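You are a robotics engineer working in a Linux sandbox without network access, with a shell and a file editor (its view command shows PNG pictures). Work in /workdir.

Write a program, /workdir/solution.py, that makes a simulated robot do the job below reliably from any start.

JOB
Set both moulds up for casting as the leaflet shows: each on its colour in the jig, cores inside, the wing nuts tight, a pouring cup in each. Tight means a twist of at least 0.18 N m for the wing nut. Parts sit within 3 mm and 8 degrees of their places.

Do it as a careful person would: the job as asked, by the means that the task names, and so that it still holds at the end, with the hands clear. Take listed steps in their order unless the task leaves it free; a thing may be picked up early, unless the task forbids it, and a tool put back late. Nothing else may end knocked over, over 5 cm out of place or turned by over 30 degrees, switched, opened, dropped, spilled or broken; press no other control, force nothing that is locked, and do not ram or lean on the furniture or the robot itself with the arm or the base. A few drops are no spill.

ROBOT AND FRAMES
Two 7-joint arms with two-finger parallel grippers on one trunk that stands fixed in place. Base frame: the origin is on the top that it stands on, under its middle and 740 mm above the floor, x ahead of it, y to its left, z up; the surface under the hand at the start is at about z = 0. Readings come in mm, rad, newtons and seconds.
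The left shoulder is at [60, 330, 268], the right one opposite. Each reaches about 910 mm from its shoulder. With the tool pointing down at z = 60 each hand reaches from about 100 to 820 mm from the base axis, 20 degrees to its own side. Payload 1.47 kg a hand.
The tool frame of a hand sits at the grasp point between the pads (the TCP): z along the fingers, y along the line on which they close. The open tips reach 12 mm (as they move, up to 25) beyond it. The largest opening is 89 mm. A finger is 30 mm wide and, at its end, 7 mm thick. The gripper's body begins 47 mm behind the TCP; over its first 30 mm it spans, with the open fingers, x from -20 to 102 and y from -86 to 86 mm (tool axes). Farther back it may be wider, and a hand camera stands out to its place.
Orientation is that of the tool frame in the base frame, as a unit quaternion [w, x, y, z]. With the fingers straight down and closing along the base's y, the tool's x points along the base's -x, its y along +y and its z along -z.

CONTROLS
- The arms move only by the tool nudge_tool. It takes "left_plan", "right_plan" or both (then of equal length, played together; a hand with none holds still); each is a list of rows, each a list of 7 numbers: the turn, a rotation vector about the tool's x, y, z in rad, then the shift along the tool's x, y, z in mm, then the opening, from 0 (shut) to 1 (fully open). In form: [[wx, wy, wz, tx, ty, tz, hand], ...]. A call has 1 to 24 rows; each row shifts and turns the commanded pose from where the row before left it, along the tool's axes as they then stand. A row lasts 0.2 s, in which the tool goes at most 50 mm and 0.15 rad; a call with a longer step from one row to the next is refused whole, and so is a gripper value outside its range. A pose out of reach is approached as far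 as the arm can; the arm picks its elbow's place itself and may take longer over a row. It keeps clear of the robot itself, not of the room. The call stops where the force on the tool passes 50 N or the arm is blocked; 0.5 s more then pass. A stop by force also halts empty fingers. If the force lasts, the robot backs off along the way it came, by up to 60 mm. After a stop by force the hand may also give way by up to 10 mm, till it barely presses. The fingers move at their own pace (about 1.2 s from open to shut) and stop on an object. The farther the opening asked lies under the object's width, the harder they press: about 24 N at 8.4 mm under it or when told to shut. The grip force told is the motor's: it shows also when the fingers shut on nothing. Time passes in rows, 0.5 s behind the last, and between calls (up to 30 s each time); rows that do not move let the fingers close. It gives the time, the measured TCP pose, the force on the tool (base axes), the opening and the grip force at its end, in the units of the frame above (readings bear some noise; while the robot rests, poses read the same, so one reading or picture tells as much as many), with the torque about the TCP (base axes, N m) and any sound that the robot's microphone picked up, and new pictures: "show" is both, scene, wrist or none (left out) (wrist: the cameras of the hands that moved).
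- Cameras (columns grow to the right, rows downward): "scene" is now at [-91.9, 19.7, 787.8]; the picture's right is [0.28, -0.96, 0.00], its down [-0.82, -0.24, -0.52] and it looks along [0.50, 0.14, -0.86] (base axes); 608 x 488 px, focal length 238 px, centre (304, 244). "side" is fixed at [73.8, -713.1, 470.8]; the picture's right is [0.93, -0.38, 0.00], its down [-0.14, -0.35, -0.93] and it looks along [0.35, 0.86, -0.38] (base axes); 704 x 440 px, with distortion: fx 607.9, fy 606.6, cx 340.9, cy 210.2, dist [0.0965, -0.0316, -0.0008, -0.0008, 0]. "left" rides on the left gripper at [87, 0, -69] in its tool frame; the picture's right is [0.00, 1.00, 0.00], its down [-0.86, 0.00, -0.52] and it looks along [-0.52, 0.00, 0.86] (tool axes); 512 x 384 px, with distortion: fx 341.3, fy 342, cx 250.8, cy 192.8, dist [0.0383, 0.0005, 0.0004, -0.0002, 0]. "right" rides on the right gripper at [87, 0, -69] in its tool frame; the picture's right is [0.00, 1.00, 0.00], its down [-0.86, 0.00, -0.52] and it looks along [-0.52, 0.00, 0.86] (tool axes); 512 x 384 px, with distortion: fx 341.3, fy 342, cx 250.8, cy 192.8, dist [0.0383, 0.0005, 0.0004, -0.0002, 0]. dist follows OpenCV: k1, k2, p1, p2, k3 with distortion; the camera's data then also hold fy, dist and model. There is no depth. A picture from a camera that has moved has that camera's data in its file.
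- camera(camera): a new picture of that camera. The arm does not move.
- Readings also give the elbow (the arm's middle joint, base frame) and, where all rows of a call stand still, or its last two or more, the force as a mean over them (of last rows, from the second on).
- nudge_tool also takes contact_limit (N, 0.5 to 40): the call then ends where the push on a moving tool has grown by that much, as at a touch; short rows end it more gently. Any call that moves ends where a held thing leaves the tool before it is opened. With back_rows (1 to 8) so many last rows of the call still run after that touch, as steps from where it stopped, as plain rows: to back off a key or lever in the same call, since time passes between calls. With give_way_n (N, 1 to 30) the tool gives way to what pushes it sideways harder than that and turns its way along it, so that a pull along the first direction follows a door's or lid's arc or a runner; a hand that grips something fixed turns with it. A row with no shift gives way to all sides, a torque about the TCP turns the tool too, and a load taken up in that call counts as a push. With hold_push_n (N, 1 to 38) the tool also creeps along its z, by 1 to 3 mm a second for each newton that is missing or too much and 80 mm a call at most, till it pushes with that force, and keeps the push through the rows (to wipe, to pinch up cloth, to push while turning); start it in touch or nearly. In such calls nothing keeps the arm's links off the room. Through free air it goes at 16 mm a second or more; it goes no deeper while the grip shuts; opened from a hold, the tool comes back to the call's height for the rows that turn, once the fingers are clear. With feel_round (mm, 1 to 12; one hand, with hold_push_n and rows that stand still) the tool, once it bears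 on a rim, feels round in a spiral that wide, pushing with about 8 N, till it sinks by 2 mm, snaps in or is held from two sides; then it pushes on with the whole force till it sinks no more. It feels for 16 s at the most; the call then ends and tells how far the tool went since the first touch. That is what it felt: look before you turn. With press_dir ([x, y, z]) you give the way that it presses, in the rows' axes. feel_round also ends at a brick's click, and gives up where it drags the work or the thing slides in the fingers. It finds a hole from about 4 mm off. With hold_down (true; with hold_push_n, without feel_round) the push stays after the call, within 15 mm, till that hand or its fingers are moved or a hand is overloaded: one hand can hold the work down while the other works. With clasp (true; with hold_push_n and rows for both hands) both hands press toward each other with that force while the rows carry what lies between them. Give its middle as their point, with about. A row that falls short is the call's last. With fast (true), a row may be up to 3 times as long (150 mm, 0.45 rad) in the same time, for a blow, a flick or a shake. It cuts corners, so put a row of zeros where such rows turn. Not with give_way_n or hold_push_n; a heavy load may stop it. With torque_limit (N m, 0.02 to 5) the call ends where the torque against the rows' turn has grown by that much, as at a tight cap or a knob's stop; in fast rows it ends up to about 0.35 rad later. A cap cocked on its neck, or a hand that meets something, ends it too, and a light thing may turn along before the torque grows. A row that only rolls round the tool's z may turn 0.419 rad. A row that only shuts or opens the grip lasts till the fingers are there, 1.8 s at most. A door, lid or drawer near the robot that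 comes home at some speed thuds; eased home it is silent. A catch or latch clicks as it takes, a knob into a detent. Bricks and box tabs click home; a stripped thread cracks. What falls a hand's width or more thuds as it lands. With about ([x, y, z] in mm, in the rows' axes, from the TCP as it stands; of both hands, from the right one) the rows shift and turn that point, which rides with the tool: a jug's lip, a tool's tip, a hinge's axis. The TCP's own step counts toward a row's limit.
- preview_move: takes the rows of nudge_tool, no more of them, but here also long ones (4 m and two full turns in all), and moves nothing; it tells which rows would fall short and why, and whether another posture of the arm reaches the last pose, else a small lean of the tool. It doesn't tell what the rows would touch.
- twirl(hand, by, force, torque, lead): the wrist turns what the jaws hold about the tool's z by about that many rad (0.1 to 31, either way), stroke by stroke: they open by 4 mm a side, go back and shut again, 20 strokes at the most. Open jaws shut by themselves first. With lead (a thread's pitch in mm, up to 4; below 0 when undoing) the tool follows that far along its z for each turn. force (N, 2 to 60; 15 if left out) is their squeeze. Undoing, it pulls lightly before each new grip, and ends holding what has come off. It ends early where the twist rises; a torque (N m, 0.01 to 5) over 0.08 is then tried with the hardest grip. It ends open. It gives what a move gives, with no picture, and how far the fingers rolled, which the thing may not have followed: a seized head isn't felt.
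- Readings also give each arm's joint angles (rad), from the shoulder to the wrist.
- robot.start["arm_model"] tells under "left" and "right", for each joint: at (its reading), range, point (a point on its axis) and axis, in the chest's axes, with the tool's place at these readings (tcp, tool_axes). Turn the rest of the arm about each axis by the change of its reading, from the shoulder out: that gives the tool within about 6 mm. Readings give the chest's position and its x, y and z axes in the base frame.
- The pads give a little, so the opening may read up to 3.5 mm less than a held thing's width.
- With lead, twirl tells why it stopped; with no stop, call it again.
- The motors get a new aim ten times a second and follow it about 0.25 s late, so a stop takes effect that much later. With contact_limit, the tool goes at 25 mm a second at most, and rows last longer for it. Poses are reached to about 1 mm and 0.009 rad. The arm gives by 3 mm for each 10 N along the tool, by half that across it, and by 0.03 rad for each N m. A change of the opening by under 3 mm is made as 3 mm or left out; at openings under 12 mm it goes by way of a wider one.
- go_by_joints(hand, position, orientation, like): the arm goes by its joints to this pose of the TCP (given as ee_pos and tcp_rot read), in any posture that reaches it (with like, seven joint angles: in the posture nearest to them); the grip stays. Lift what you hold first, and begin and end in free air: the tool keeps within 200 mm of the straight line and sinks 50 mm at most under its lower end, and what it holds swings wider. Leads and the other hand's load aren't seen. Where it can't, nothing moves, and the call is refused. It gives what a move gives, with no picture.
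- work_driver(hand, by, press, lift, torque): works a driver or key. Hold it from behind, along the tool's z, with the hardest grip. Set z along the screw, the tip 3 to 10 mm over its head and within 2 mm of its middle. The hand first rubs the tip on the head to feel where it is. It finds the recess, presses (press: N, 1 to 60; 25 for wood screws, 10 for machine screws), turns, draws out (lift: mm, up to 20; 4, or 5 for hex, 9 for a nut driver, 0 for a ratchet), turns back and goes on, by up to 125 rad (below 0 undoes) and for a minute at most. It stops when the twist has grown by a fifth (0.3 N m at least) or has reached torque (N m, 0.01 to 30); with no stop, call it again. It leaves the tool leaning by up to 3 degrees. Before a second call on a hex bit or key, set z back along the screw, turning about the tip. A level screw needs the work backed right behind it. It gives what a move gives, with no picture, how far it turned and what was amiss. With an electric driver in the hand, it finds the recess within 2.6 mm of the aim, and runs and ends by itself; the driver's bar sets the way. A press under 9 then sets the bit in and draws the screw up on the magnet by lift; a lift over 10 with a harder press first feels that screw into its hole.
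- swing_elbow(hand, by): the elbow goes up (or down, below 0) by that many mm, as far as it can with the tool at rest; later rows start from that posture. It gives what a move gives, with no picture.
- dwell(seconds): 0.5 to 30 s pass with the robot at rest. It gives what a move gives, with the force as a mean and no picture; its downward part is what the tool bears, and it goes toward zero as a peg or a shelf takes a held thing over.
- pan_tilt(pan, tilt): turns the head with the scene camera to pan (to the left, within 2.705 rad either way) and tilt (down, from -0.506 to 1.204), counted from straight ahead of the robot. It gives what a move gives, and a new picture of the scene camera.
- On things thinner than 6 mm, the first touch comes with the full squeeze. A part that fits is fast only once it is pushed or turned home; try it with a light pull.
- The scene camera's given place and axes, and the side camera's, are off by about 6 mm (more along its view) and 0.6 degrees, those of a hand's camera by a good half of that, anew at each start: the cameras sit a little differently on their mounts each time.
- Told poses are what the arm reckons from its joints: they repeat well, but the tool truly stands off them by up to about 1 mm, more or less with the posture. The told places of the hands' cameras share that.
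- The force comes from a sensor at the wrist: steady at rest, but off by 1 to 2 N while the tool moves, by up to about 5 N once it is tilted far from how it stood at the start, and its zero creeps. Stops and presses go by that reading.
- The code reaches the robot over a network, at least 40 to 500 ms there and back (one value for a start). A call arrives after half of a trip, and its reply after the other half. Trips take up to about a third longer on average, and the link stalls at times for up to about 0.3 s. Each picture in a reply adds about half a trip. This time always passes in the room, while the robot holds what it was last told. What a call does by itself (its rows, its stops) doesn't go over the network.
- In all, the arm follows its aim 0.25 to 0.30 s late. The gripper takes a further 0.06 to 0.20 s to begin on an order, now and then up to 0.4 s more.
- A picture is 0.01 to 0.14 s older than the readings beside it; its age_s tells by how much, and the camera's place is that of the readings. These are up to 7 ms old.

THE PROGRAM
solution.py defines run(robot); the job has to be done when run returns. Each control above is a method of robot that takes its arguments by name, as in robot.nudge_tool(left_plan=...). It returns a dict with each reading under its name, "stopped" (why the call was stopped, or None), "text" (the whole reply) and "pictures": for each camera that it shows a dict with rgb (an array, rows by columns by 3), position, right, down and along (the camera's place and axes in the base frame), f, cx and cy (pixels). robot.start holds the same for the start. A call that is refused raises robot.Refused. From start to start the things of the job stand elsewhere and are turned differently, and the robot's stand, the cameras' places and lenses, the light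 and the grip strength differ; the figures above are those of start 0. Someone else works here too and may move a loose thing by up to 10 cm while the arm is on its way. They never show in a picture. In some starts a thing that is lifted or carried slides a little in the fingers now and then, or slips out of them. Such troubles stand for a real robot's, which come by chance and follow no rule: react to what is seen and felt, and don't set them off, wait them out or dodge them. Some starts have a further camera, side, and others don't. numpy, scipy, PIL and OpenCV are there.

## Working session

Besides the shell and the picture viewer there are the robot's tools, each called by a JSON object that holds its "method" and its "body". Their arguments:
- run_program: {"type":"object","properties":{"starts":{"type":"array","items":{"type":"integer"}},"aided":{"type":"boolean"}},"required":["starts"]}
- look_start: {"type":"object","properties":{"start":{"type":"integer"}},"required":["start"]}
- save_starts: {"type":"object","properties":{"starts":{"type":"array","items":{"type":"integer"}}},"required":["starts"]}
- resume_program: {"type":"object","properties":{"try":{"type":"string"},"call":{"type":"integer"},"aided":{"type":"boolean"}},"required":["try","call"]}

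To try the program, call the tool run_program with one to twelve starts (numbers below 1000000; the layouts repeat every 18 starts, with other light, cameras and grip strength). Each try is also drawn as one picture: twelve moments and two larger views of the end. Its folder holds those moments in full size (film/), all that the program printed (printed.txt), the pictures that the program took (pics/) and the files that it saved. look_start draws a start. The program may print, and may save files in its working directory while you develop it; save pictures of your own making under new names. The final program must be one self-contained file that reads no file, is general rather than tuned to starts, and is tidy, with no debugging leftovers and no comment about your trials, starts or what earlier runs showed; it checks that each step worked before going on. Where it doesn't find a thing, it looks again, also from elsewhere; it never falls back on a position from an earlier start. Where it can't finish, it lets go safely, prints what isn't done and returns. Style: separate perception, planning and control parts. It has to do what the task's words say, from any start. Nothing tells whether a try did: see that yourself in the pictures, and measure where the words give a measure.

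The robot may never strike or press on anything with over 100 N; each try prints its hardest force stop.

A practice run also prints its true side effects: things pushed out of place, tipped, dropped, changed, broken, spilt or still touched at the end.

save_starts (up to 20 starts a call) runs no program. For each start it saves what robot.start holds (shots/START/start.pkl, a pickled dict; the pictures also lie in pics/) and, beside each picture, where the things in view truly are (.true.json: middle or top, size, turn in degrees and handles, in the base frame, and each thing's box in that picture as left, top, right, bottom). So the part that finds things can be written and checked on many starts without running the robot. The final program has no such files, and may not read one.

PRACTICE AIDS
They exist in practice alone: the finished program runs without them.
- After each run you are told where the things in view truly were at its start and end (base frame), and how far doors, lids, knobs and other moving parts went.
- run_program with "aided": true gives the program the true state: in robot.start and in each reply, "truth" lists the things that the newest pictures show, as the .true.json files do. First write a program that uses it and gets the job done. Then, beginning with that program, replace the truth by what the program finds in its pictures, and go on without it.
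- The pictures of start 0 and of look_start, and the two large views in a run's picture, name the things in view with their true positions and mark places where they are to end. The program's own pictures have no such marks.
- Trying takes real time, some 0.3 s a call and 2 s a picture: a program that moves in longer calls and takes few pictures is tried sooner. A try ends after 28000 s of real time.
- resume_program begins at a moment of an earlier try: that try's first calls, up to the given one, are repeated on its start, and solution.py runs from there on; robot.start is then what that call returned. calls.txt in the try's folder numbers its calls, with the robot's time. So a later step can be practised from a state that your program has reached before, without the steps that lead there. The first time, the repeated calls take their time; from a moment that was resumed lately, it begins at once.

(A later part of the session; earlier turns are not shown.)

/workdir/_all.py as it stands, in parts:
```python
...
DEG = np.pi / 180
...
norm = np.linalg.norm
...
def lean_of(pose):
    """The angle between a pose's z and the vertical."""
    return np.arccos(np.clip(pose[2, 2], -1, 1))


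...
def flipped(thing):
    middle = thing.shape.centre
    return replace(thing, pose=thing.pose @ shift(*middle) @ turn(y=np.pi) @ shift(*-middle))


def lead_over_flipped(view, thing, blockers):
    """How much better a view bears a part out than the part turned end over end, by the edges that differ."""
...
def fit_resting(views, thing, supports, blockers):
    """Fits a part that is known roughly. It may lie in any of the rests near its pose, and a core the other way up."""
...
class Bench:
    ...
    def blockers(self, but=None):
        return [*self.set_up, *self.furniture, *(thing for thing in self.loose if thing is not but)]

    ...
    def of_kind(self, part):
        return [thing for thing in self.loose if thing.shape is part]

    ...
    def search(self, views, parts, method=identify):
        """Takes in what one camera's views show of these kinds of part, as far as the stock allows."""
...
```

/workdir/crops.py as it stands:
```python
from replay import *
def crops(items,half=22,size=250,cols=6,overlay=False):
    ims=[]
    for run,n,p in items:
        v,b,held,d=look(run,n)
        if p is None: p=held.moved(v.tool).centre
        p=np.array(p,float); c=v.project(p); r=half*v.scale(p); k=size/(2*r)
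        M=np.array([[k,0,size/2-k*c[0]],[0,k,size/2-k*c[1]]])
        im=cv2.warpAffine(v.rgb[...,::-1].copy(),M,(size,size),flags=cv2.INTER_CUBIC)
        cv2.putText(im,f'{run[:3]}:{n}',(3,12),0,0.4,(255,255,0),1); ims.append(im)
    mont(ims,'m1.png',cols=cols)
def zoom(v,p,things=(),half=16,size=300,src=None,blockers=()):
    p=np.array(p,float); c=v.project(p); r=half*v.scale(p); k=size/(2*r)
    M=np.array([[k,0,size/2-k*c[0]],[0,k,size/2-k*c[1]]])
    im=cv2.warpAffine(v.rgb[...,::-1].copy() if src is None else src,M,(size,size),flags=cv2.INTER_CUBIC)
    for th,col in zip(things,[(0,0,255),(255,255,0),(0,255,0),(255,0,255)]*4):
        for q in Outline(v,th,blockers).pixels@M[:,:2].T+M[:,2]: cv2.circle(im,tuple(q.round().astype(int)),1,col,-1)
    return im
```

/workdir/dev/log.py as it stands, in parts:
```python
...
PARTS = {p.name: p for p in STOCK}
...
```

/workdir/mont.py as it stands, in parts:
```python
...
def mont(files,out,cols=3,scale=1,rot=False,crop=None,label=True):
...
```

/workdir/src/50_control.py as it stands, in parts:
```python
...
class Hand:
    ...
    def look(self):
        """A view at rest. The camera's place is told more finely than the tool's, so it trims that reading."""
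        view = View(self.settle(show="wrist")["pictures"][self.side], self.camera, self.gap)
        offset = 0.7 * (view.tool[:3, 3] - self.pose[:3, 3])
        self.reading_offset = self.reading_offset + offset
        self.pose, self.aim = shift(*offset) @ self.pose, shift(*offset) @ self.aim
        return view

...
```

```bash
cd /workdir; cat src/30_vision.py | sed -n 60,298p
```

```text
        rays = self.rays(pixels)
        return self.eye + rays * (z - self.eye[2]) / np.minimum(rays[:, 2:], -1e-3)

    def scale(self, point):
        """Pixels per mm at a point."""
        return self.focal[0] / max(1.0, (point - self.eye) @ self.pose[:3, 2])

    def inside(self, pixels, border=3):
        return ((pixels >= border) & (pixels < self.size - 1 - border)).all(axis=-1)

    def silhouette(self, things, grow=0):
        mask = np.zeros(self.rgb.shape[:2], np.uint8)
        for thing in things:
            for solid in thing.shape.solids:
                pixels = self.project(apply(thing.pose, solid.corners)).round().astype(np.int32)
                cv2.fillConvexPoly(mask, cv2.convexHull(pixels), 1)
        return cv2.dilate(mask, disc(grow)) > 0

    def lookup(self, mask, pixels):
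        columns, rows = np.moveaxis(np.clip(pixels.round().astype(int), 0, self.size - 1), -1, 0)
        return mask[rows, columns]

    def clear(self, pixels):
        return self.inside(pixels) & ~self.lookup(self.finger_mask, pixels)

    def read(self, mask, points):
        """For each point: 1 where it lies on the mask, 0 where off it, and NaN where it can't be seen."""
        pixels = self.project(points)
        return np.where(self.clear(pixels), self.lookup(mask, pixels), np.nan)

    def shows(self, thing):
        """The share of a thing's corners that lie in the picture and clear of the fingers."""
        return self.clear(self.project(thing.corners)).mean()

    @cached_property
    def finger_mask(self):
        return self.silhouette(self.fingers, grow=4)

    @cached_property
    def smooth(self):
        return cv2.GaussianBlur(self.rgb.astype(np.float32), (0, 0), 0.7)

    @cached_property
    def colours(self):
        """A mask for each colour of the set, told apart after taking out the camera's cast."""
        red, green, blue = np.moveaxis(np.log(self.smooth * self.camera.grey.mean() / self.camera.grey + 4), 2, 0)
        warm, cool = red - green, blue - green
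        grey = (np.abs(warm) < 0.09) & (np.abs(cool + 0.03) < 0.12)
        return {"green": (warm < -0.18) & (cool < -0.08), "pink": (warm + cool > 0.28) & (warm > 0.2),
                "brass": cool < -0.42, "wood": (warm > 0.07) & (cool < -0.28), "grey": grey,
                "paper": grey & (green > np.log(self.camera.grey.mean()) + 0.35), "blue": cool - warm > 0.25}

    @cached_property
    def light(self):
        """The picture in linear light, where blur does not move an edge."""
        return cv2.GaussianBlur((self.rgb.astype(np.float32) / 255) ** 2.2, (0, 0), 0.7)

    @cached_property
    def edge_field(self):
        """Per pixel, the clearer of the edges in brightness and in hue; see edge_vectors."""
        logs = np.log(cv2.GaussianBlur(self.smooth, (0, 0), 0.6) + 15)
        plain, hue = edge_vectors(self.smooth, 3), edge_vectors(logs - logs.mean(axis=2, keepdims=True), 0.018)
        return np.where(norm(plain, axis=2, keepdims=True) > norm(hue, axis=2, keepdims=True), plain, hue)

    @cached_property
    def wide_edge_field(self):
        return cv2.copyMakeBorder(cv2.GaussianBlur(self.edge_field, (0, 0), 1.2), *[SEARCH_BORDER] * 4, 0)


def edge_vectors(image, noise):
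    """Per pixel, the strength of the edge there (0 to 1) as a vector at twice its normal's angle."""
    dx, dy = (cv2.Scharr(image, -1, *order, scale=1 / 32) for order in ((1, 0), (0, 1)))
    doubled = np.dstack([(dx * dx - dy * dy).sum(axis=2), (2 * dx * dy).sum(axis=2)])
    energy = norm(doubled, axis=2) + 1e-9
    slope = np.sqrt(energy)
    strength = (slope / (cv2.dilate(slope, disc(2)) + noise)) ** 2
    return doubled * (strength / energy)[..., None]


def disc(radius):
    return cv2.getStructuringElement(cv2.MORPH_ELLIPSE, (2 * radius + 1, 2 * radius + 1))


def sample(image, pixels):
    """The image's channels at pixel positions that need not be whole."""
    where = [pixels[..., 1], pixels[..., 0]]
    return np.stack([map_coordinates(image[..., channel], where, order=1, mode="nearest")
                     for channel in range(image.shape[2])], axis=-1)


def may_hide(blocker, thing, eye):
    """A quick test by bounding spheres."""
    sight, offset = thing.centre - eye, blocker.centre - eye
    share = np.clip(offset @ sight / (sight @ sight), 0, 1)
    return norm(offset - share * sight) < blocker.shape.radius + thing.shape.radius


class Outline:
    """The edges of a thing that a view shows, as points of the shape with their pixels and normals."""

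    def __init__(self, view, thing, blockers=(), edges=None):
        eye = apply(inverse(thing.pose), view.eye)
        edges = thing.shape.edges if edges is None else edges
        sight = eye - edges.points
        front_a, front_b = (np.einsum("ij,ij->i", face, sight) > 0 for face in (edges.face_a, edges.face_b))
        edges = edges[np.where(edges.sharp, front_a | front_b, front_a ^ front_b)]
        if len(thing.shape.solids) > 1:
            edges = edges[~np.any([solid.hides(edges.points, eye) for solid in thing.shape.solids], axis=0)]
        at_hand = norm(thing.centre - view.tool[:3, 3]) < thing.shape.radius + 60
        for other in [other for other in blockers if may_hide(other, thing, view.eye)] + view.fingers * int(at_hand):
            edges = edges[~other.hides(apply(thing.pose, edges.points), view.eye, 0.4)]
        pixels = view.project(apply(thing.pose, edges.points))
        along = view.project(apply(thing.pose, edges.points + 0.1 * edges.tangents)) - pixels
        stretch = norm(along, axis=1) + 1e-9
        kept = view.inside(pixels) if at_hand else view.clear(pixels)
        self.view, self.points, self.pixels = view, edges.points[kept], pixels[kept]
        self.normals = (along[:, ::-1] * (1, -1) / stretch[:, None])[kept]
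        self.lengths = (edges.lengths * stretch * 10)[kept]
        lit = np.maximum(edges.face_a @ thing.pose[2, :3], edges.face_b @ thing.pose[2, :3]) > 0.8
        self.expected = self.lengths @ np.where(lit, 1, 0.5)[kept]

    @property
    def doubled(self):
        x, y = self.normals.T
        return np.c_[x * x - y * y, 2 * x * y] * self.lengths[:, None]

    def support(self):
        """How many pixels of the outline the picture bears out, and how many it should; unlit edges count less."""
        return float((sample(self.view.edge_field, self.pixels) * self.doubled).sum()), self.expected

    def rough_score(self):
        """A score that forgives an error of a pixel or two."""
        support = (sample(self.view.wide_edge_field, self.pixels + SEARCH_BORDER) * self.doubled).sum()
        return support - 0.5 * UNSUPPORTED_EDGE_COST * self.expected

    def best_shift(self, reach):
        """The shift in pixels that lays the outline best on the picture's edges, and how well."""
        pixels = self.pixels.round().astype(int)
        low, high = pixels.min(axis=0), pixels.max(axis=0) + 1
        pattern = np.zeros((*(high - low)[::-1], 2), np.float32)
        np.add.at(pattern, tuple((pixels - low).T[::-1]), self.doubled)
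        (left, top), (right, bottom) = low - reach + SEARCH_BORDER, high + reach + SEARCH_BORDER
        scores = cv2.matchTemplate(self.view.wide_edge_field[top:bottom, left:right], pattern, cv2.TM_CCORR)
        _, best, _, offset = cv2.minMaxLoc(scores)
        return np.array(offset) - reach, best - 0.5 * UNSUPPORTED_EDGE_COST * self.expected

    def nearby_edges(self, reach):
        """For each point, the pixel of the picture's edge within reach along its normal, and a weight."""
        steps = np.arange(-reach - 1.5, reach + 1.6, 0.5)
        line = self.pixels[:, None] + steps[:, None] * self.normals[:, None]
        seen, light = (sample(image, line) for image in (self.view.smooth, self.view.light))
        slope, light_slope = (norm(profile[:, 2:] - profile[:, :-2], axis=2) for profile in (seen, light))
        steps, each = steps[1:-1], np.arange(len(line))
        is_peak = (slope[:, 1:-1] >= slope[:, :-2]) & (slope[:, 1:-1] >= slope[:, 2:])
        appeal = is_peak * np.sqrt(slope[:, 1:-1]) * np.exp(-0.5 * (steps[1:-1] / reach) ** 2)
        peak = np.clip(appeal.argmax(axis=1) + 1, 2, len(steps) - 3)
        strength = slope[each, peak] * (appeal.max(axis=1) > 0)
        peak = peak - 1 + np.array([light_slope[each, peak + step] for step in (-1, 0, 1)]).argmax(axis=0)
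        before, here, after = (light_slope[each, peak + step] for step in (-1, 0, 1))
        fraction = np.clip(0.5 * (before - after) / np.minimum(before - 2 * here + after, -1e-9), -1, 1)
        found = self.pixels + (steps[peak] + 0.5 * fraction)[:, None] * self.normals
        return found, self.lengths / 3 * strength ** 2 / (strength ** 2 + 12 ** 2)


def judge(views, thing, blockers=()):
    """Scores a thing: the edge length that the views bear out, less a cost for all of its length."""
    support, length = np.sum([Outline(view, thing, blockers).support() for view in views], axis=0)
    return replace(thing, score=support - UNSUPPORTED_EDGE_COST * length), support / max(length, 1.0)


def rough_score(views, thing):
    return sum(Outline(view, thing).rough_score() for view in views)


def refine(views, thing, slack, blockers=(), axes=np.eye(3), reaches=(3, 2, 1.5, 1.5)):
    """Fits a thing's pose to the views' edges. slack: how far it may be off, along and about the axes."""
    stiffness = np.diag(1 / np.square(slack))
    moved = np.zeros(6)
    for reach in reaches:
        slopes, misses, weights = [], [], []
        for view in views:
            outline = Outline(view, thing, blockers)
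            if len(outline.points):
                found, weight = outline.nearby_edges(reach)
                points = apply(thing.pose, outline.points)
                pull = np.stack([((view.project(points + 0.1 * axis) - outline.pixels) * outline.normals).sum(axis=1)
                                 for axis in np.eye(3)], axis=1) * 10
                slopes.append(np.c_[pull @ axes, np.cross(points - thing.centre, pull) @ axes])
                misses.append(((found - outline.pixels) * outline.normals).sum(axis=1))
                weights.append(weight)
        if not slopes:
            break
        slope, miss, weight = np.vstack(slopes), np.concatenate(misses), np.concatenate(weights)
        step = np.zeros(6)
        for spread in reach * np.array([1, 0.5, 0.3, 0.25]):
            trust = weight / (1 + ((miss - slope @ step) / spread) ** 2) / 0.4 ** 2
            step = np.linalg.solve(slope.T @ (slope * trust[:, None]) + stiffness,
                                   slope.T @ (trust * miss) - stiffness @ moved)
        moved += step
        motion = shift(*thing.centre + axes @ step[:3]) @ turn(*axes @ step[3:]) @ shift(*-thing.centre)
        thing = replace(thing, pose=motion @ thing.pose)
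    return judge(views, thing, blockers)[0]


def slide(view, thing, reach, blockers=()):
    """Slides a thing on its level by up to reach pixels to where it suits the view best."""
    outline = Outline(view, thing, blockers)
    if len(outline.points) < 8:
        return replace(thing, score=-np.inf)
    offset, score = outline.best_shift(int(min(reach, SEARCH_BORDER)))
    centre = view.on_level(view.project(thing.centre) + offset, thing.centre[2])[0]
    return Thing(thing.shape, shift(*centre - thing.centre) @ thing.pose, score)


def calibrate(views, jig):
    """Finds a hand camera's mount error and the jig's place on the board together, from views of the patches.
    Gives the jig, and by how many pixels its edges are missed."""
    camera, patches = views[0].camera, Edges(np.vstack(PATCHES))
    slack = np.array([30, 30, 0.2, 3.5, 3.5, 5, 0.006, 0.006, 0.006])
    known = np.r_[np.zeros(3), camera.mount_error[:3, 3], turn_of(camera.mount_error)]

    def take(values):
        camera.mount_error = shift(*values[3:6]) @ turn(*values[6:])
        return Thing(JIG, shift(*values[:2]) @ jig.pose @ turn(z=values[2]))

    def misses(values):
        pose = take(values).pose
        return np.concatenate([((outline.view.project(apply(pose, outline.points)) - found) * outline.normals).sum(1)
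                               for outline, found, _ in seen])

    for reach in (20, 12, 8, 5, 3, 2, 2):
        outlines = [Outline(view, take(known), edges=patches) for view in views]
        seen = [(outline, *outline.nearby_edges(reach)) for outline in outlines if len(outline.points)]
        weight = np.minimum(np.concatenate([weight for _, _, weight in seen]), 1)
        for spread in (reach / 2, reach / 4):
            trust = np.sqrt(weight / (1 + (misses(known) / spread) ** 2))
            known = least_squares(lambda values: np.r_[trust * misses(values), 1.5 * values / slack],
                                  known, x_scale=slack, max_nfev=3).x
    return take(known), float(np.median(np.abs(misses(known))))
```

```bash
cd /workdir; rm -f m1.png; cat > t_x.py <<'E'
from crops import *
ims=[]
for n in (109,111,112,113,114,127,128,129):
    v,b,held,d=look('042_start86',n)
    im=v.rgb[...,::-1].copy(); cv2.putText(im,str(n),(3,14),0,0.5,(255,255,0),1); ims.append(im)
mont(ims,'m1.png',cols=4)
E
python -W ignore t_x.py; sed -n 1,133p src/50_control.py
```

```text
# ----------------------------------------------------------------------------
# Control: one arm
# ----------------------------------------------------------------------------

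MAX_ROWS = 24
ROW_SHIFT, ROW_TURN, ROW_ROLL = 40.0, 0.14, 0.4


class Hand:
    """One arm with its gripper and camera. It keeps track of the commanded pose, its aim, and of the
    part that it holds, in the tool's frame."""

    def __init__(self, robot, side):
        self.robot, self.side, self.camera = robot, side, Camera()
        self.outward = 1 if side == "left" else -1
        self.base = np.array(robot.start["arm_model"][side]["point"][0][:2])
        self.reading_offset, self.verdicts = np.zeros(3), {}
        self.held = self.held_gap = self.anchor = None
        self.arrived = True
        self.read(robot.start)
        self.aim, self.opening = self.pose, self.gap

    def read(self, reply):
        """Takes this arm's readings from a reply."""
        w, x, y, z = reply[self.side + "_tcp_rot"]
        position = reply[self.side + "_ee_pos"] + self.reading_offset
        self.pose = frame(position, Rotation.from_quat([x, y, z, w]).as_matrix())
        self.gap = reply[self.side + "_finger_gap"]
        self.force = np.array(reply[self.side + "_ft_force"])
        self.torque = np.array(reply[self.side + "_wrist_torque"])
        self.joints = np.array(reply[self.side + "_joint angles"])
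        self.stopped = reply["stopped"]
        return reply

    def rows(self, poses):
        """The rows that lead through the poses; each makes up for the rounding of those before it."""
        rows, reached = [], self.aim
        for pose in poses:
            step = inverse(reached) @ pose
            rotation, offset = turn_of(step).round(3), step[:3, 3].round(1)
            rows.append([*rotation.tolist(), *offset.tolist(), float(np.clip(self.opening / FULL_GAP, 0, 1))])
            reached = reached @ shift(*offset) @ turn(*rotation)
        return rows

    def send(self, poses, **options):
        reply = self.read(self.robot.nudge_tool(**{self.side + "_plan": self.rows(poses)}, **options))
        distance, angle = apart(poses[-1], self.pose)
        self.arrived = not self.stopped and distance < 5 and angle < 3 * DEG
        self.aim = poses[-1] if self.arrived else self.pose
        return reply

    def follow(self, poses, **options):
        """Goes to the first pose and through the others, which are a row apart; tells whether it got to the end."""
        poses = subdivide([self.aim, *poses[:1]], ROW_SHIFT) + poses[1:]
        for first in range(0, len(poses), MAX_ROWS):
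            self.send(poses[first:first + MAX_ROWS], **options)
            if not self.arrived:
                return False
        return True

    def move(self, goal, step=ROW_SHIFT, **options):
        return self.follow(subdivide([self.aim, goal], step), **options)

    def settle(self, **options):
        """Lets the arm come to rest, and corrects the notion of its aim by where it stands."""
        reply = self.send([self.aim], **options)
        self.aim = blend(self.aim, self.pose, 0.5)
        return reply

    def look(self):
        """A view at rest. The camera's place is told more finely than the tool's, so it trims that reading."""
        view = View(self.settle(show="wrist")["pictures"][self.side], self.camera, self.gap)
        offset = 0.7 * (view.tool[:3, 3] - self.pose[:3, 3])
        self.reading_offset = self.reading_offset + offset
        self.pose, self.aim = shift(*offset) @ self.pose, shift(*offset) @ self.aim
        return view

    def set_gap(self, gap):
        self.opening = gap
        self.send([self.aim])

    def press(self, poses=None, **options):
        """Pushes down through the poses, or on the spot. The push leaves the true aim lower than the tool."""
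        self.send(poses or [self.aim] * 2, press_dir=list(map(float, -self.aim[2, :3])), **options)
        self.aim = self.pose

    def has_lost_hold(self):
        return self.gap < self.held_gap - 3

    @staticmethod
    def key_of(tool):
        """What poses that are alike to the arm have in common."""
        return (*(tool[:3, 3] / 30).round(), *(tool[:3, [0, 2]].ravel() * 7).round())

    def rule_out(self, tool):
        self.verdicts[self.key_of(tool)] = False

    def reaches(self, tool, ask=True):
        """Whether the arm gets to a pose from above. Without ask, None if that hasn't been asked yet."""
        key = self.key_of(tool)
        if ask and key not in self.verdicts:
            poses = [*sweep(self.base, self.aim, self.heading(), raised(tool, 80)), tool]
            chosen = np.unique(np.linspace(0, len(poses) - 2, MAX_ROWS - 1).round().astype(int))
            rows = self.rows([*(poses[index] for index in chosen), tool])
            reply = self.robot.preview_move(**{self.side + "_plan": rows})
            self.verdicts[key] = "fall short" not in reply["text"]
            if not self.verdicts[key]: LOG('  no reach', self.side, tool[:3, 3], round(heading_of(self.base, tool) / DEG), tool[:3, 2], len(rows), reply['text'].split('(', 1)[-1][:60])
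        return self.verdicts.get(key)

    def turn_to(self, tool):
        return apart(self.aim, tool)[1]

    def heading(self):
        """The tool's turn about the vertical, as joint 7 has it; see heading_of."""
        seen = heading_of(self.base, self.aim)
        by_joint = np.pi + self.outward * self.joints[6]
        return seen + 2 * np.pi * round((by_joint - seen) / (2 * np.pi))

    def go_upright(self, goal):
        """Goes to a pose in free air by the joints, ending with the elbow straight up."""
        azimuth = azimuth_of(self.base, goal)
        like = [-self.outward * azimuth, -0.5, 0, 2.3, 0, 1.2, self.outward * (heading_of(self.base, goal) - np.pi)]
        x, y, z, w = map(float, Rotation.from_matrix(goal[:3, :3]).as_quat())
        try:
            self.read(self.robot.go_by_joints(hand=self.side, orientation=[w, x, y, z], like=list(map(float, like)),
                                              position=list(map(float, goal[:3, 3] - self.reading_offset))))
        except self.robot.Refused:
            return False
        arrived = apart(goal, self.pose)[0] < 5
        self.aim = goal if arrived else self.pose
        return arrived
```

View /workdir/m1.png

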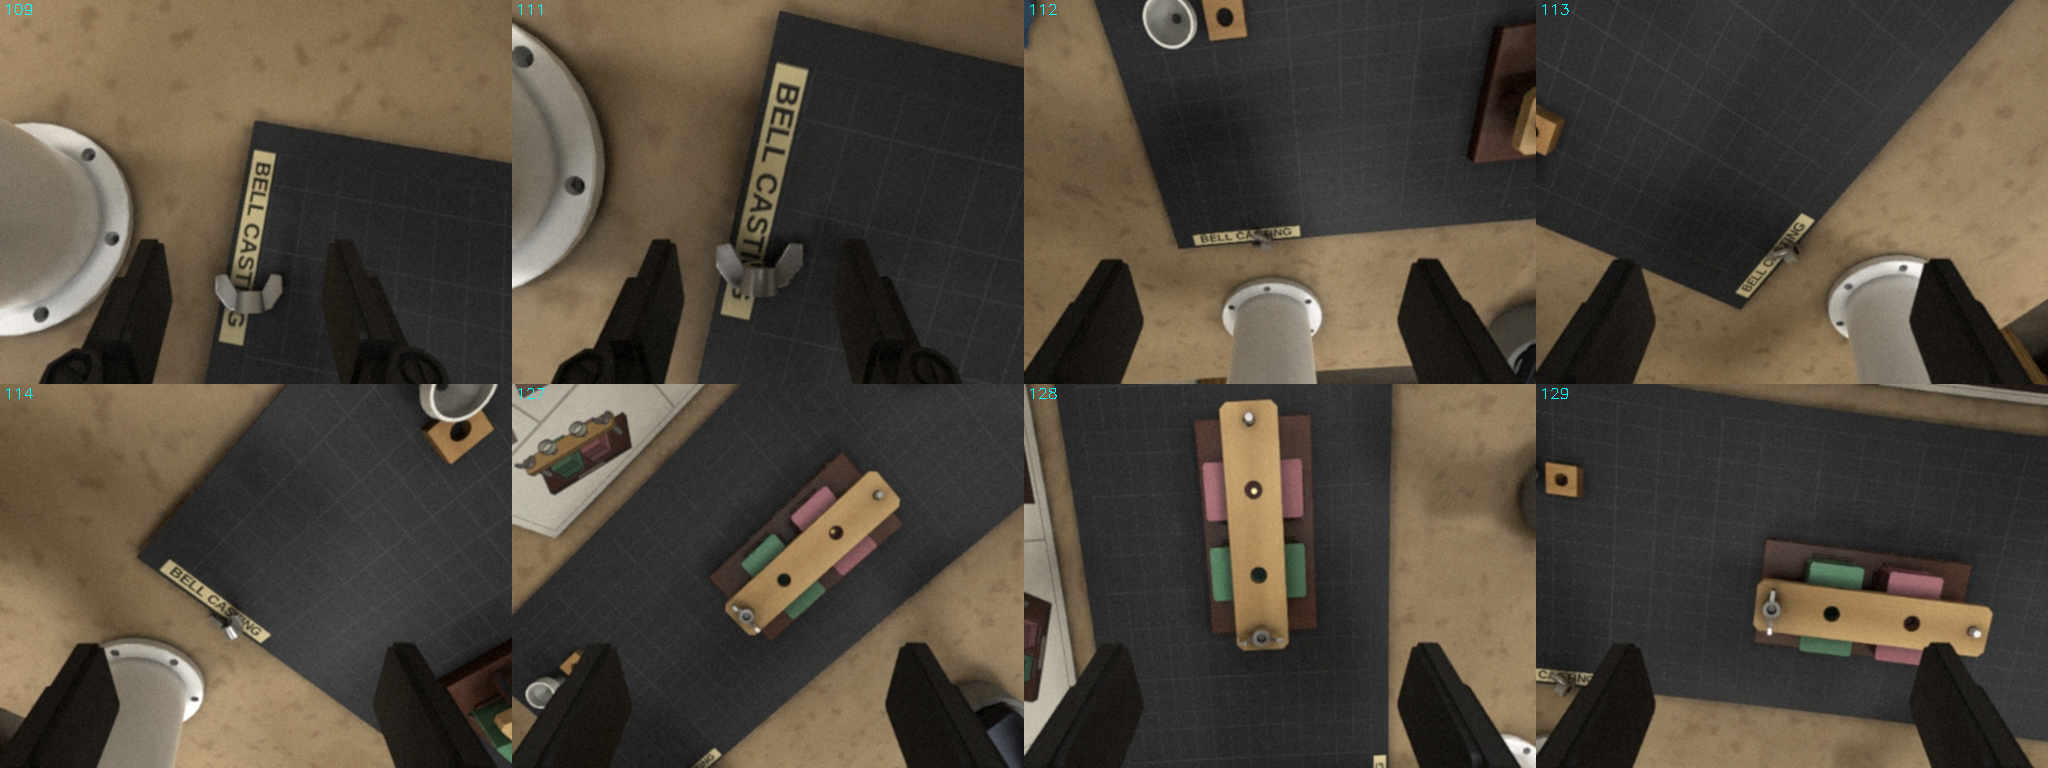

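```bash
cd /workdir; cat > t_x.py <<'E'
import glob,re,numpy as np,collections
st=collections.defaultdict(list)
for f in sorted(glob.glob('runs/0[34]*/log.txt')):
    seat=None; look=None
    for l in open(f):
        m=re.search(r'SEAT (.*)',l)
        if m: seat=m.group(1)
        m=re.search(r'look(\d+)',l)
        if m: look=m.group(1)
        if l.startswith('  seated'):
            v=[float(x) for x in re.findall(r'-?\d+\.?\d*(?:e-?\d+)?',l)]
            if np.linalg.norm(v[:3])<2 and np.hypot(*v[3:5])<4 and v[6]>0.38 and v[7]>0.2:
                st[seat].append((v[6],v[7],round(float(np.hypot(*v[3:5])),1),f[5:16],look))
for k,v in st.items():
    v.sort(); print(k,len(v),'median',v[len(v)//2][0]); print('   ',v[:5]); print('    max lean',sorted(v,key=lambda e:-e[2])[:2])
E
python t_x.py; grep -n "UNSUPPORTED_EDGE_COST =" src/*
```

```text
pouring cup 34 median 0.79
    [(0.53, 0.84, 0.9, '038_start66', '085'), (0.62, 0.89, 1.0, '036_start45', '127'), (0.72, 0.73, 0.1, '042_start77', '170'), (0.73, 0.6, 0.1, '040_start63', '080'), (0.75, 0.6, 0.3, '030_start50', '106')]
    max lean [(0.81, 0.94, 2.2, '036_start45', '131'), (0.62, 0.89, 1.0, '036_start45', '127')]
review 193 median 0.77
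    [(0.39, 0.79, 3.3, '042_start77', '127'), (0.66, 0.88, 0.5, '042_start77', '176'), (0.68, 0.87, 0.2, '042_start73', '092'), (0.68, 0.88, 0.6, '032_start45', '147'), (0.7, 0.62, 0.4, '040_start63', '085')]
    max lean [(0.39, 0.79, 3.3, '042_start77', '127'), (0.8, 0.94, 2.4, '036_start45', '132')]
lower green mould half 17 median 0.75
    [(0.63, 0.96, 0.1, '038_start66', '030'), (0.69, 0.97, 0.1, '042_start86', '030'), (0.72, 0.97, 0.1, '042_start73', '030'), (0.72, 0.97, 0.2, '040_start70', '036'), (0.72, 0.98, 0.2, '042_start75', '046')]
    max lean [(0.74, 0.97, 0.6, '042_start77', '029'), (0.79, 0.96, 0.4, '031_start46', '030')]
lower pink mould half 20 median 0.76
    [(0.69, 0.99, 0.2, '040_start64', '037'), (0.72, 0.99, 0.2, '031_start45', '047'), (0.73, 0.97, 0.5, '042_start77', '031'), (0.73, 0.99, 0.2, '042_start75', '061'), (0.73, 1.0, 0.1, '038_start54', '034')]
    max lean [(0.73, 0.97, 0.5, '042_start77', '031'), (0.74, 0.95, 0.4, '042_start75', '057')]
small brass core 60 median 0.87
    [(0.65, 0.93, 0.1, '042_start73', '058'), (0.66, 0.96, 0.2, '042_start73', '046'), (0.68, 0.95, 0.3, '042_start73', '082'), (0.68, 0.95, 0.5, '042_start73', '075'), (0.68, 0.99, 0.1, '042_start73', '075')]
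    max lean [(0.96, 0.83, 1.8, '040_start64', '046'), (0.87, 0.83, 1.5, '038_start58', '050')]
large brass core 33 median 0.87
    [(0.65, 0.9, 0.1, '042_start77', '097'), (0.65, 0.9, 0.3, '042_start77', '094'), (0.67, 0.89, 0.2, '042_start86', '070'), (0.68, 1.0, 0.2, '042_start77', '094'), (0.68, 1.0, 0.2, '042_start86', '070')]
    max lean [(0.72, 1.0, 1.9, '042_start77', '106'), (0.79, 0.79, 1.8, '040_start64', '054')]
upper green mould half 27 median 0.74
    [(0.67, 0.87, 0.1, '042_start73', '106'), (0.69, 0.98, 0.2, '042_start86', '079'), (0.7, 0.87, 0.1, '042_start73', '106'), (0.7, 0.98, 0.2, '040_start63', '053'), (0.7, 0.98, 0.2, '040_start64', '059')]
    max lean [(0.72, 0.86, 0.6, '042_start75', '097'), (0.75, 0.87, 0.6, '042_start75', '097')]
upper pink mould half 90 median 0.74
    [(0.39, 0.79, 3.3, '042_start77', '126'), (0.41, 0.79, 3.1, '042_start77', '150'), (0.45, 0.79, 2.7, '042_start77', '134'), (0.64, 0.86, 0.5, '042_start73', '140'), (0.64, 0.86, 0.7, '042_start73', '130')]
    max lean [(0.39, 0.79, 3.3, '042_start77', '126'), (0.41, 0.79, 3.1, '042_start77', '150')]
clamp bar 20 median 0.74
    [(0.7, 0.96, 0.1, '042_start77', '154'), (0.71, 0.97, 0.6, '037_start49', '080'), (0.72, 0.95, 0.1, '042_start86', '088'), (0.72, 0.96, 0.1, '038_start54', '062'), (0.72, 0.97, 0.1, '040_start63', '062')]
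    max lean [(0.73, 0.99, 1.6, '037_start49', '080'), (0.71, 0.97, 0.6, '037_start49', '080')]
wing nut 3 median 0.79
    [(0.79, 0.92, 1.7, '040_start63', '070'), (0.79, 0.94, 0.7, '040_start69', '070'), (0.8, 0.92, 1.3, '042_start86', '099')]
    max lean [(0.79, 0.92, 1.7, '040_start63', '070'), (0.8, 0.92, 1.3, '042_start86', '099')]
src/30_vision.py:6:UNSUPPORTED_EDGE_COST = 0.25
```

```bash
cd /workdir; rm -f m1.png; cat > t_y.py <<'E'
from crops import *
ims=[]
for n in (125,126,127):
    v,b,held,d=look('042_start77',n)
    im=v.rgb[...,::-1].copy(); cv2.putText(im,str(n),(3,14),0,0.5,(255,255,0),1); ims.append(im)
mont(ims,'m1.png',cols=3)
E
python -W ignore t_y.py
```

```text
(no output)
```

View /workdir/m1.png

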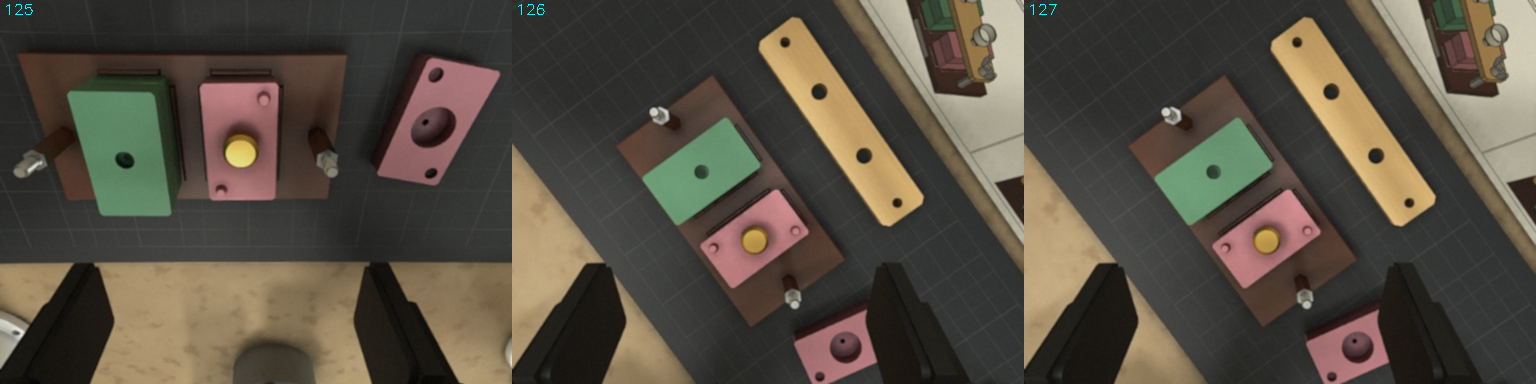

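```bash
cd /workdir; cat > t_x.py <<'E'
from crops import *
import re
S.LOG=lambda *a:None
out=[]
for f in sorted(glob.glob('runs/04[02]*/log.txt')):
    run=f.split('/')[1]; lk=None; k=0
    for l in open(f):
        m=re.match(r'  look(\d+)',l)
        if m: lk=int(m.group(1))
        m=re.match(r'  confirm (\w+ \w+ mould half) \[(.*?)\].* lean (\d+)',l)
        if m:
            k+=1
            if k>12 and run=='042_start73' and lk>140: break
            try: v,b,held,d=look(run,lk)
            except Exception as e: continue
            part=PARTS[m.group(1)]; c=np.array(list(map(float,m.group(2).split())))
            th=min(b.of_kind(part),key=lambda t:norm(t.centre-c))
            bl=b.blockers(but=th)
            best=fit_resting([v],th,b.supports,bl)
            out.append((m.group(1)[:7],run[4:],lk,round(lean_of(best.pose)/DEG),round(lead_over_flipped(v,best,bl),1)))
for o in sorted(out,key=lambda o:o[-1])[:22]: print(o)
print(len(out))
E
python -W ignore t_x.py
```

```text
('upper p', 'start73', 122, 0, np.float64(-16.4))
('upper p', 'start73', 131, 0, np.float64(-12.4))
('upper p', 'start73', 123, 0, np.float64(-11.5))
('lower p', 'start64', 32, 0, np.float64(-7.4))
('upper p', 'start73', 132, 0, np.float64(-5.2))
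('upper p', 'start75', 113, 90, np.float64(-4.9))
('lower g', 'start70', 28, 0, np.float64(-4.6))
('upper p', 'start75', 114, 90, np.float64(14.2))
('upper p', 'start70', 75, 62, np.float64(29.8))
('upper p', 'start70', 76, 61, np.float64(30.5))
('upper g', 'start73', 103, 65, np.float64(35.4))
('upper g', 'start73', 102, 65, np.float64(37.9))
('upper g', 'start75', 88, 0, np.float64(38.9))
('upper p', 'start75', 117, 0, np.float64(44.7))
('upper p', 'start77', 124, 0, np.float64(45.3))
('upper p', 'start70', 67, 0, np.float64(45.5))
('upper p', 'start70', 81, 0, np.float64(45.6))
('upper g', 'start73', 94, 0, np.float64(46.0))
('upper g', 'start64', 57, 0, np.float64(46.2))
('upper p', 'start70', 66, 0, np.float64(46.8))
('upper p', 'start69', 55, 0, np.float64(46.9))
('upper p', 'start64', 61, 0, np.float64(47.0))
102
```

```bash
cd /workdir; rm -f m1.png; grep -A1 "look32$\|look032" runs/040_start64/log.txt | cut -c1-150; grep -A1 "look028" runs/040_start70/log.txt | cut -c1-150; cat > t_y.py <<'E'
from crops import *
S.LOG=lambda *a:None
ims=[]
for run,n,name in (('042_start73',122,'upper pink mould half'),('042_start73',123,'upper pink mould half'),('042_start73',132,'upper pink mould half'),('042_start75',113,'upper pink mould half')):
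    v,b,held,d=look(run,n)
    th=b.of_kind(PARTS[name])[0]; bl=b.blockers(but=th)
    best=fit_resting([v],th,b.supports,bl)
    ims.append(zoom(v,best.centre,[flipped(best)],half=60,size=450))
mont(ims,'m1.png',cols=4)
E
python -W ignore t_y.py
```

```text
  look032
  confirm lower pink mould half [ 284.93 -154.96   21.53] moved [ 0. -0. -0.] lean 0 ratio -0.03 col 0.36 162
  look028
  confirm lower green mould half [255.76 279.29  21.63] moved [-0.   -0.01  0.03] lean 0 ratio 0.04 col 0.29 171
```

View /workdir/m1.png

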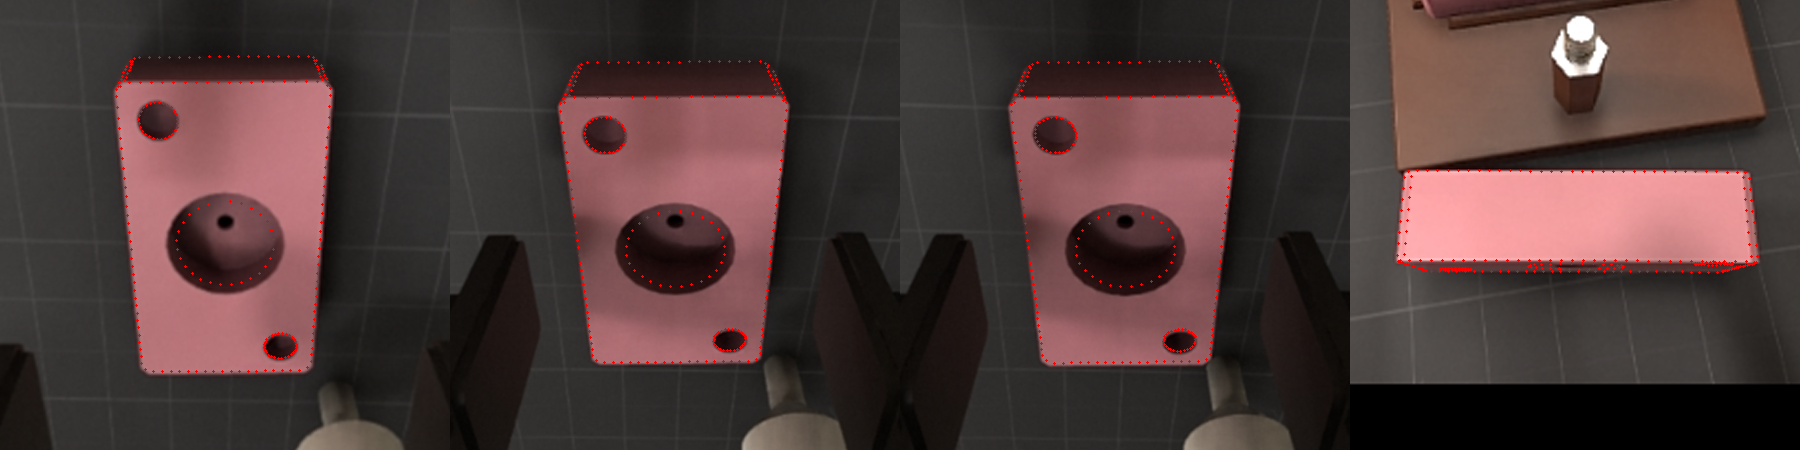

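```bash
cd /workdir; cp -r src src_bak6; sed -n '/^class Solid/,/^class Thing/p' src/10_geometry.py | head -90; cat edit.py
```

```text
class Solid:
    """The convex hull of some corners."""

    def __init__(self, corners, spacing=2.5):
        self.hull = ConvexHull(np.asarray(corners, float))
        self.corners = self.hull.points[self.hull.vertices]
        self.planes = np.unique(self.hull.equations.round(5), axis=0)
        self.spacing = spacing

    @cached_property
    def edges(self):
        hull, tables = self.hull, []
        for face, neighbours in enumerate(hull.neighbors):
            for other in neighbours[neighbours > face]:
                face_a, face_b = hull.equations[[face, other], :3]
                if face_a @ face_b < np.cos(DEG):
                    ends = hull.points[np.intersect1d(hull.simplices[face], hull.simplices[other])]
                    sharp = face_a @ face_b < np.cos(25 * DEG)
                    tables.append(Edges.along(*ends, face_a, face_b, sharp, self.spacing))
        return Edges(np.vstack(tables))

    def distance(self, points):
        """A lower bound of each point's distance from the solid; negative inside it."""
        return (points @ self.planes[:, :3].T + self.planes[:, 3]).max(axis=1)

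    def hides(self, points, eye, margin=-0.3):
        """Which of the points the solid, grown by the margin, hides from the eye."""
        start = points @ self.planes[:, :3].T + self.planes[:, 3] - margin
        end = self.planes[:, :3] @ eye + self.planes[:, 3] - margin
        crossing = start / np.where(start == end, 1e-9, start - end)
        enters = np.where(start > 0, np.where(end < 0, crossing, 2), 0).max(axis=1)
        leaves = np.where((start <= 0) & (end > 0), crossing, 1).min(axis=1)
        return enters < leaves


def ring(radius, z, x=0.0, y=0.0, sides=28):
    angles = np.arange(sides) * 2 * np.pi / sides
    return np.c_[x + radius * np.cos(angles), y + radius * np.sin(angles), np.full(sides, z)]


def rectangle(length, width, z, x=0.0, y=0.0):
    signs = ((1, 1), (-1, 1), (-1, -1), (1, -1))
    return np.array([(x + i * length / 2, y + j * width / 2, z) for i, j in signs])


def lathe(profile, x=0.0, y=0.0, sides=28, spacing=2.5):
    """A round solid from its (radius, height) pairs."""
    return Solid(np.vstack([ring(radius, z, x, y, sides) for radius, z in profile]), spacing)


def box(xs, ys, zs, spacing=2.5):
    return Solid(list(itertools.product(xs, ys, zs)), spacing)


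def slab(length, width, height, bevel):
    """A block with bevelled corners that stands on z = 0."""
    sizes = ((length, width - 2 * bevel), (length - 2 * bevel, width))
    return Solid(np.vstack([rectangle(*size, z) for size in sizes for z in (0, height)]))


def marking(corners, facing=1):
    """The edge of a hole or of a coloured patch in a level face that looks up (1) or down (-1)."""
    face = np.array([0, 0, facing])
    sides = zip(corners, np.roll(corners, -1, axis=0))
    return np.vstack([Edges.along(start, end, face, face, True, 2.5) for start, end in sides])


class Shape:
    """A rigid body made of convex solids and of markings on their faces; it may have one colour all over."""

    def __init__(self, solids, markings=(), colour=None):
        self.solids, self.markings, self.colour = solids, list(markings), colour
        self.corners = np.vstack([solid.corners for solid in solids])
        self.centre = (self.corners.min(axis=0) + self.corners.max(axis=0)) / 2
        self.radius = norm(self.corners - self.centre, axis=1).max()

    @cached_property
    def edges(self):
        return Edges(np.vstack([solid.edges.table for solid in self.solids] + self.markings))

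    @cached_property
    def skin(self):
        """Points on the surface, for clearance checks."""
        return np.vstack([self.corners, self.edges.points])

    def distance(self, points):
        return np.min([solid.distance(points) for solid in self.solids], axis=0)


@dataclass(eq=False, frozen=True)
def sub(f,a,b):
    import glob
    p=glob.glob('/workdir/src/'+f+'*.py')[0] if not f.startswith('dev') else '/workdir/'+f; s=open(p).read(); assert s.count(a)==1,(f,s.count(a),a); open(p,'w').write(s.replace(a,b))
def between(f,a,z,b):
    """replace from the start of a up to (not including) z"""
    import glob
    p=glob.glob('/workdir/src/'+f+'*.py')[0]; s=open(p).read(); assert s.count(a)==1,(f,s.count(a),a); i=s.index(a); j=s.index(z,i+1) if z else len(s); open(p,'w').write(s[:i]+b+s[j:])
```

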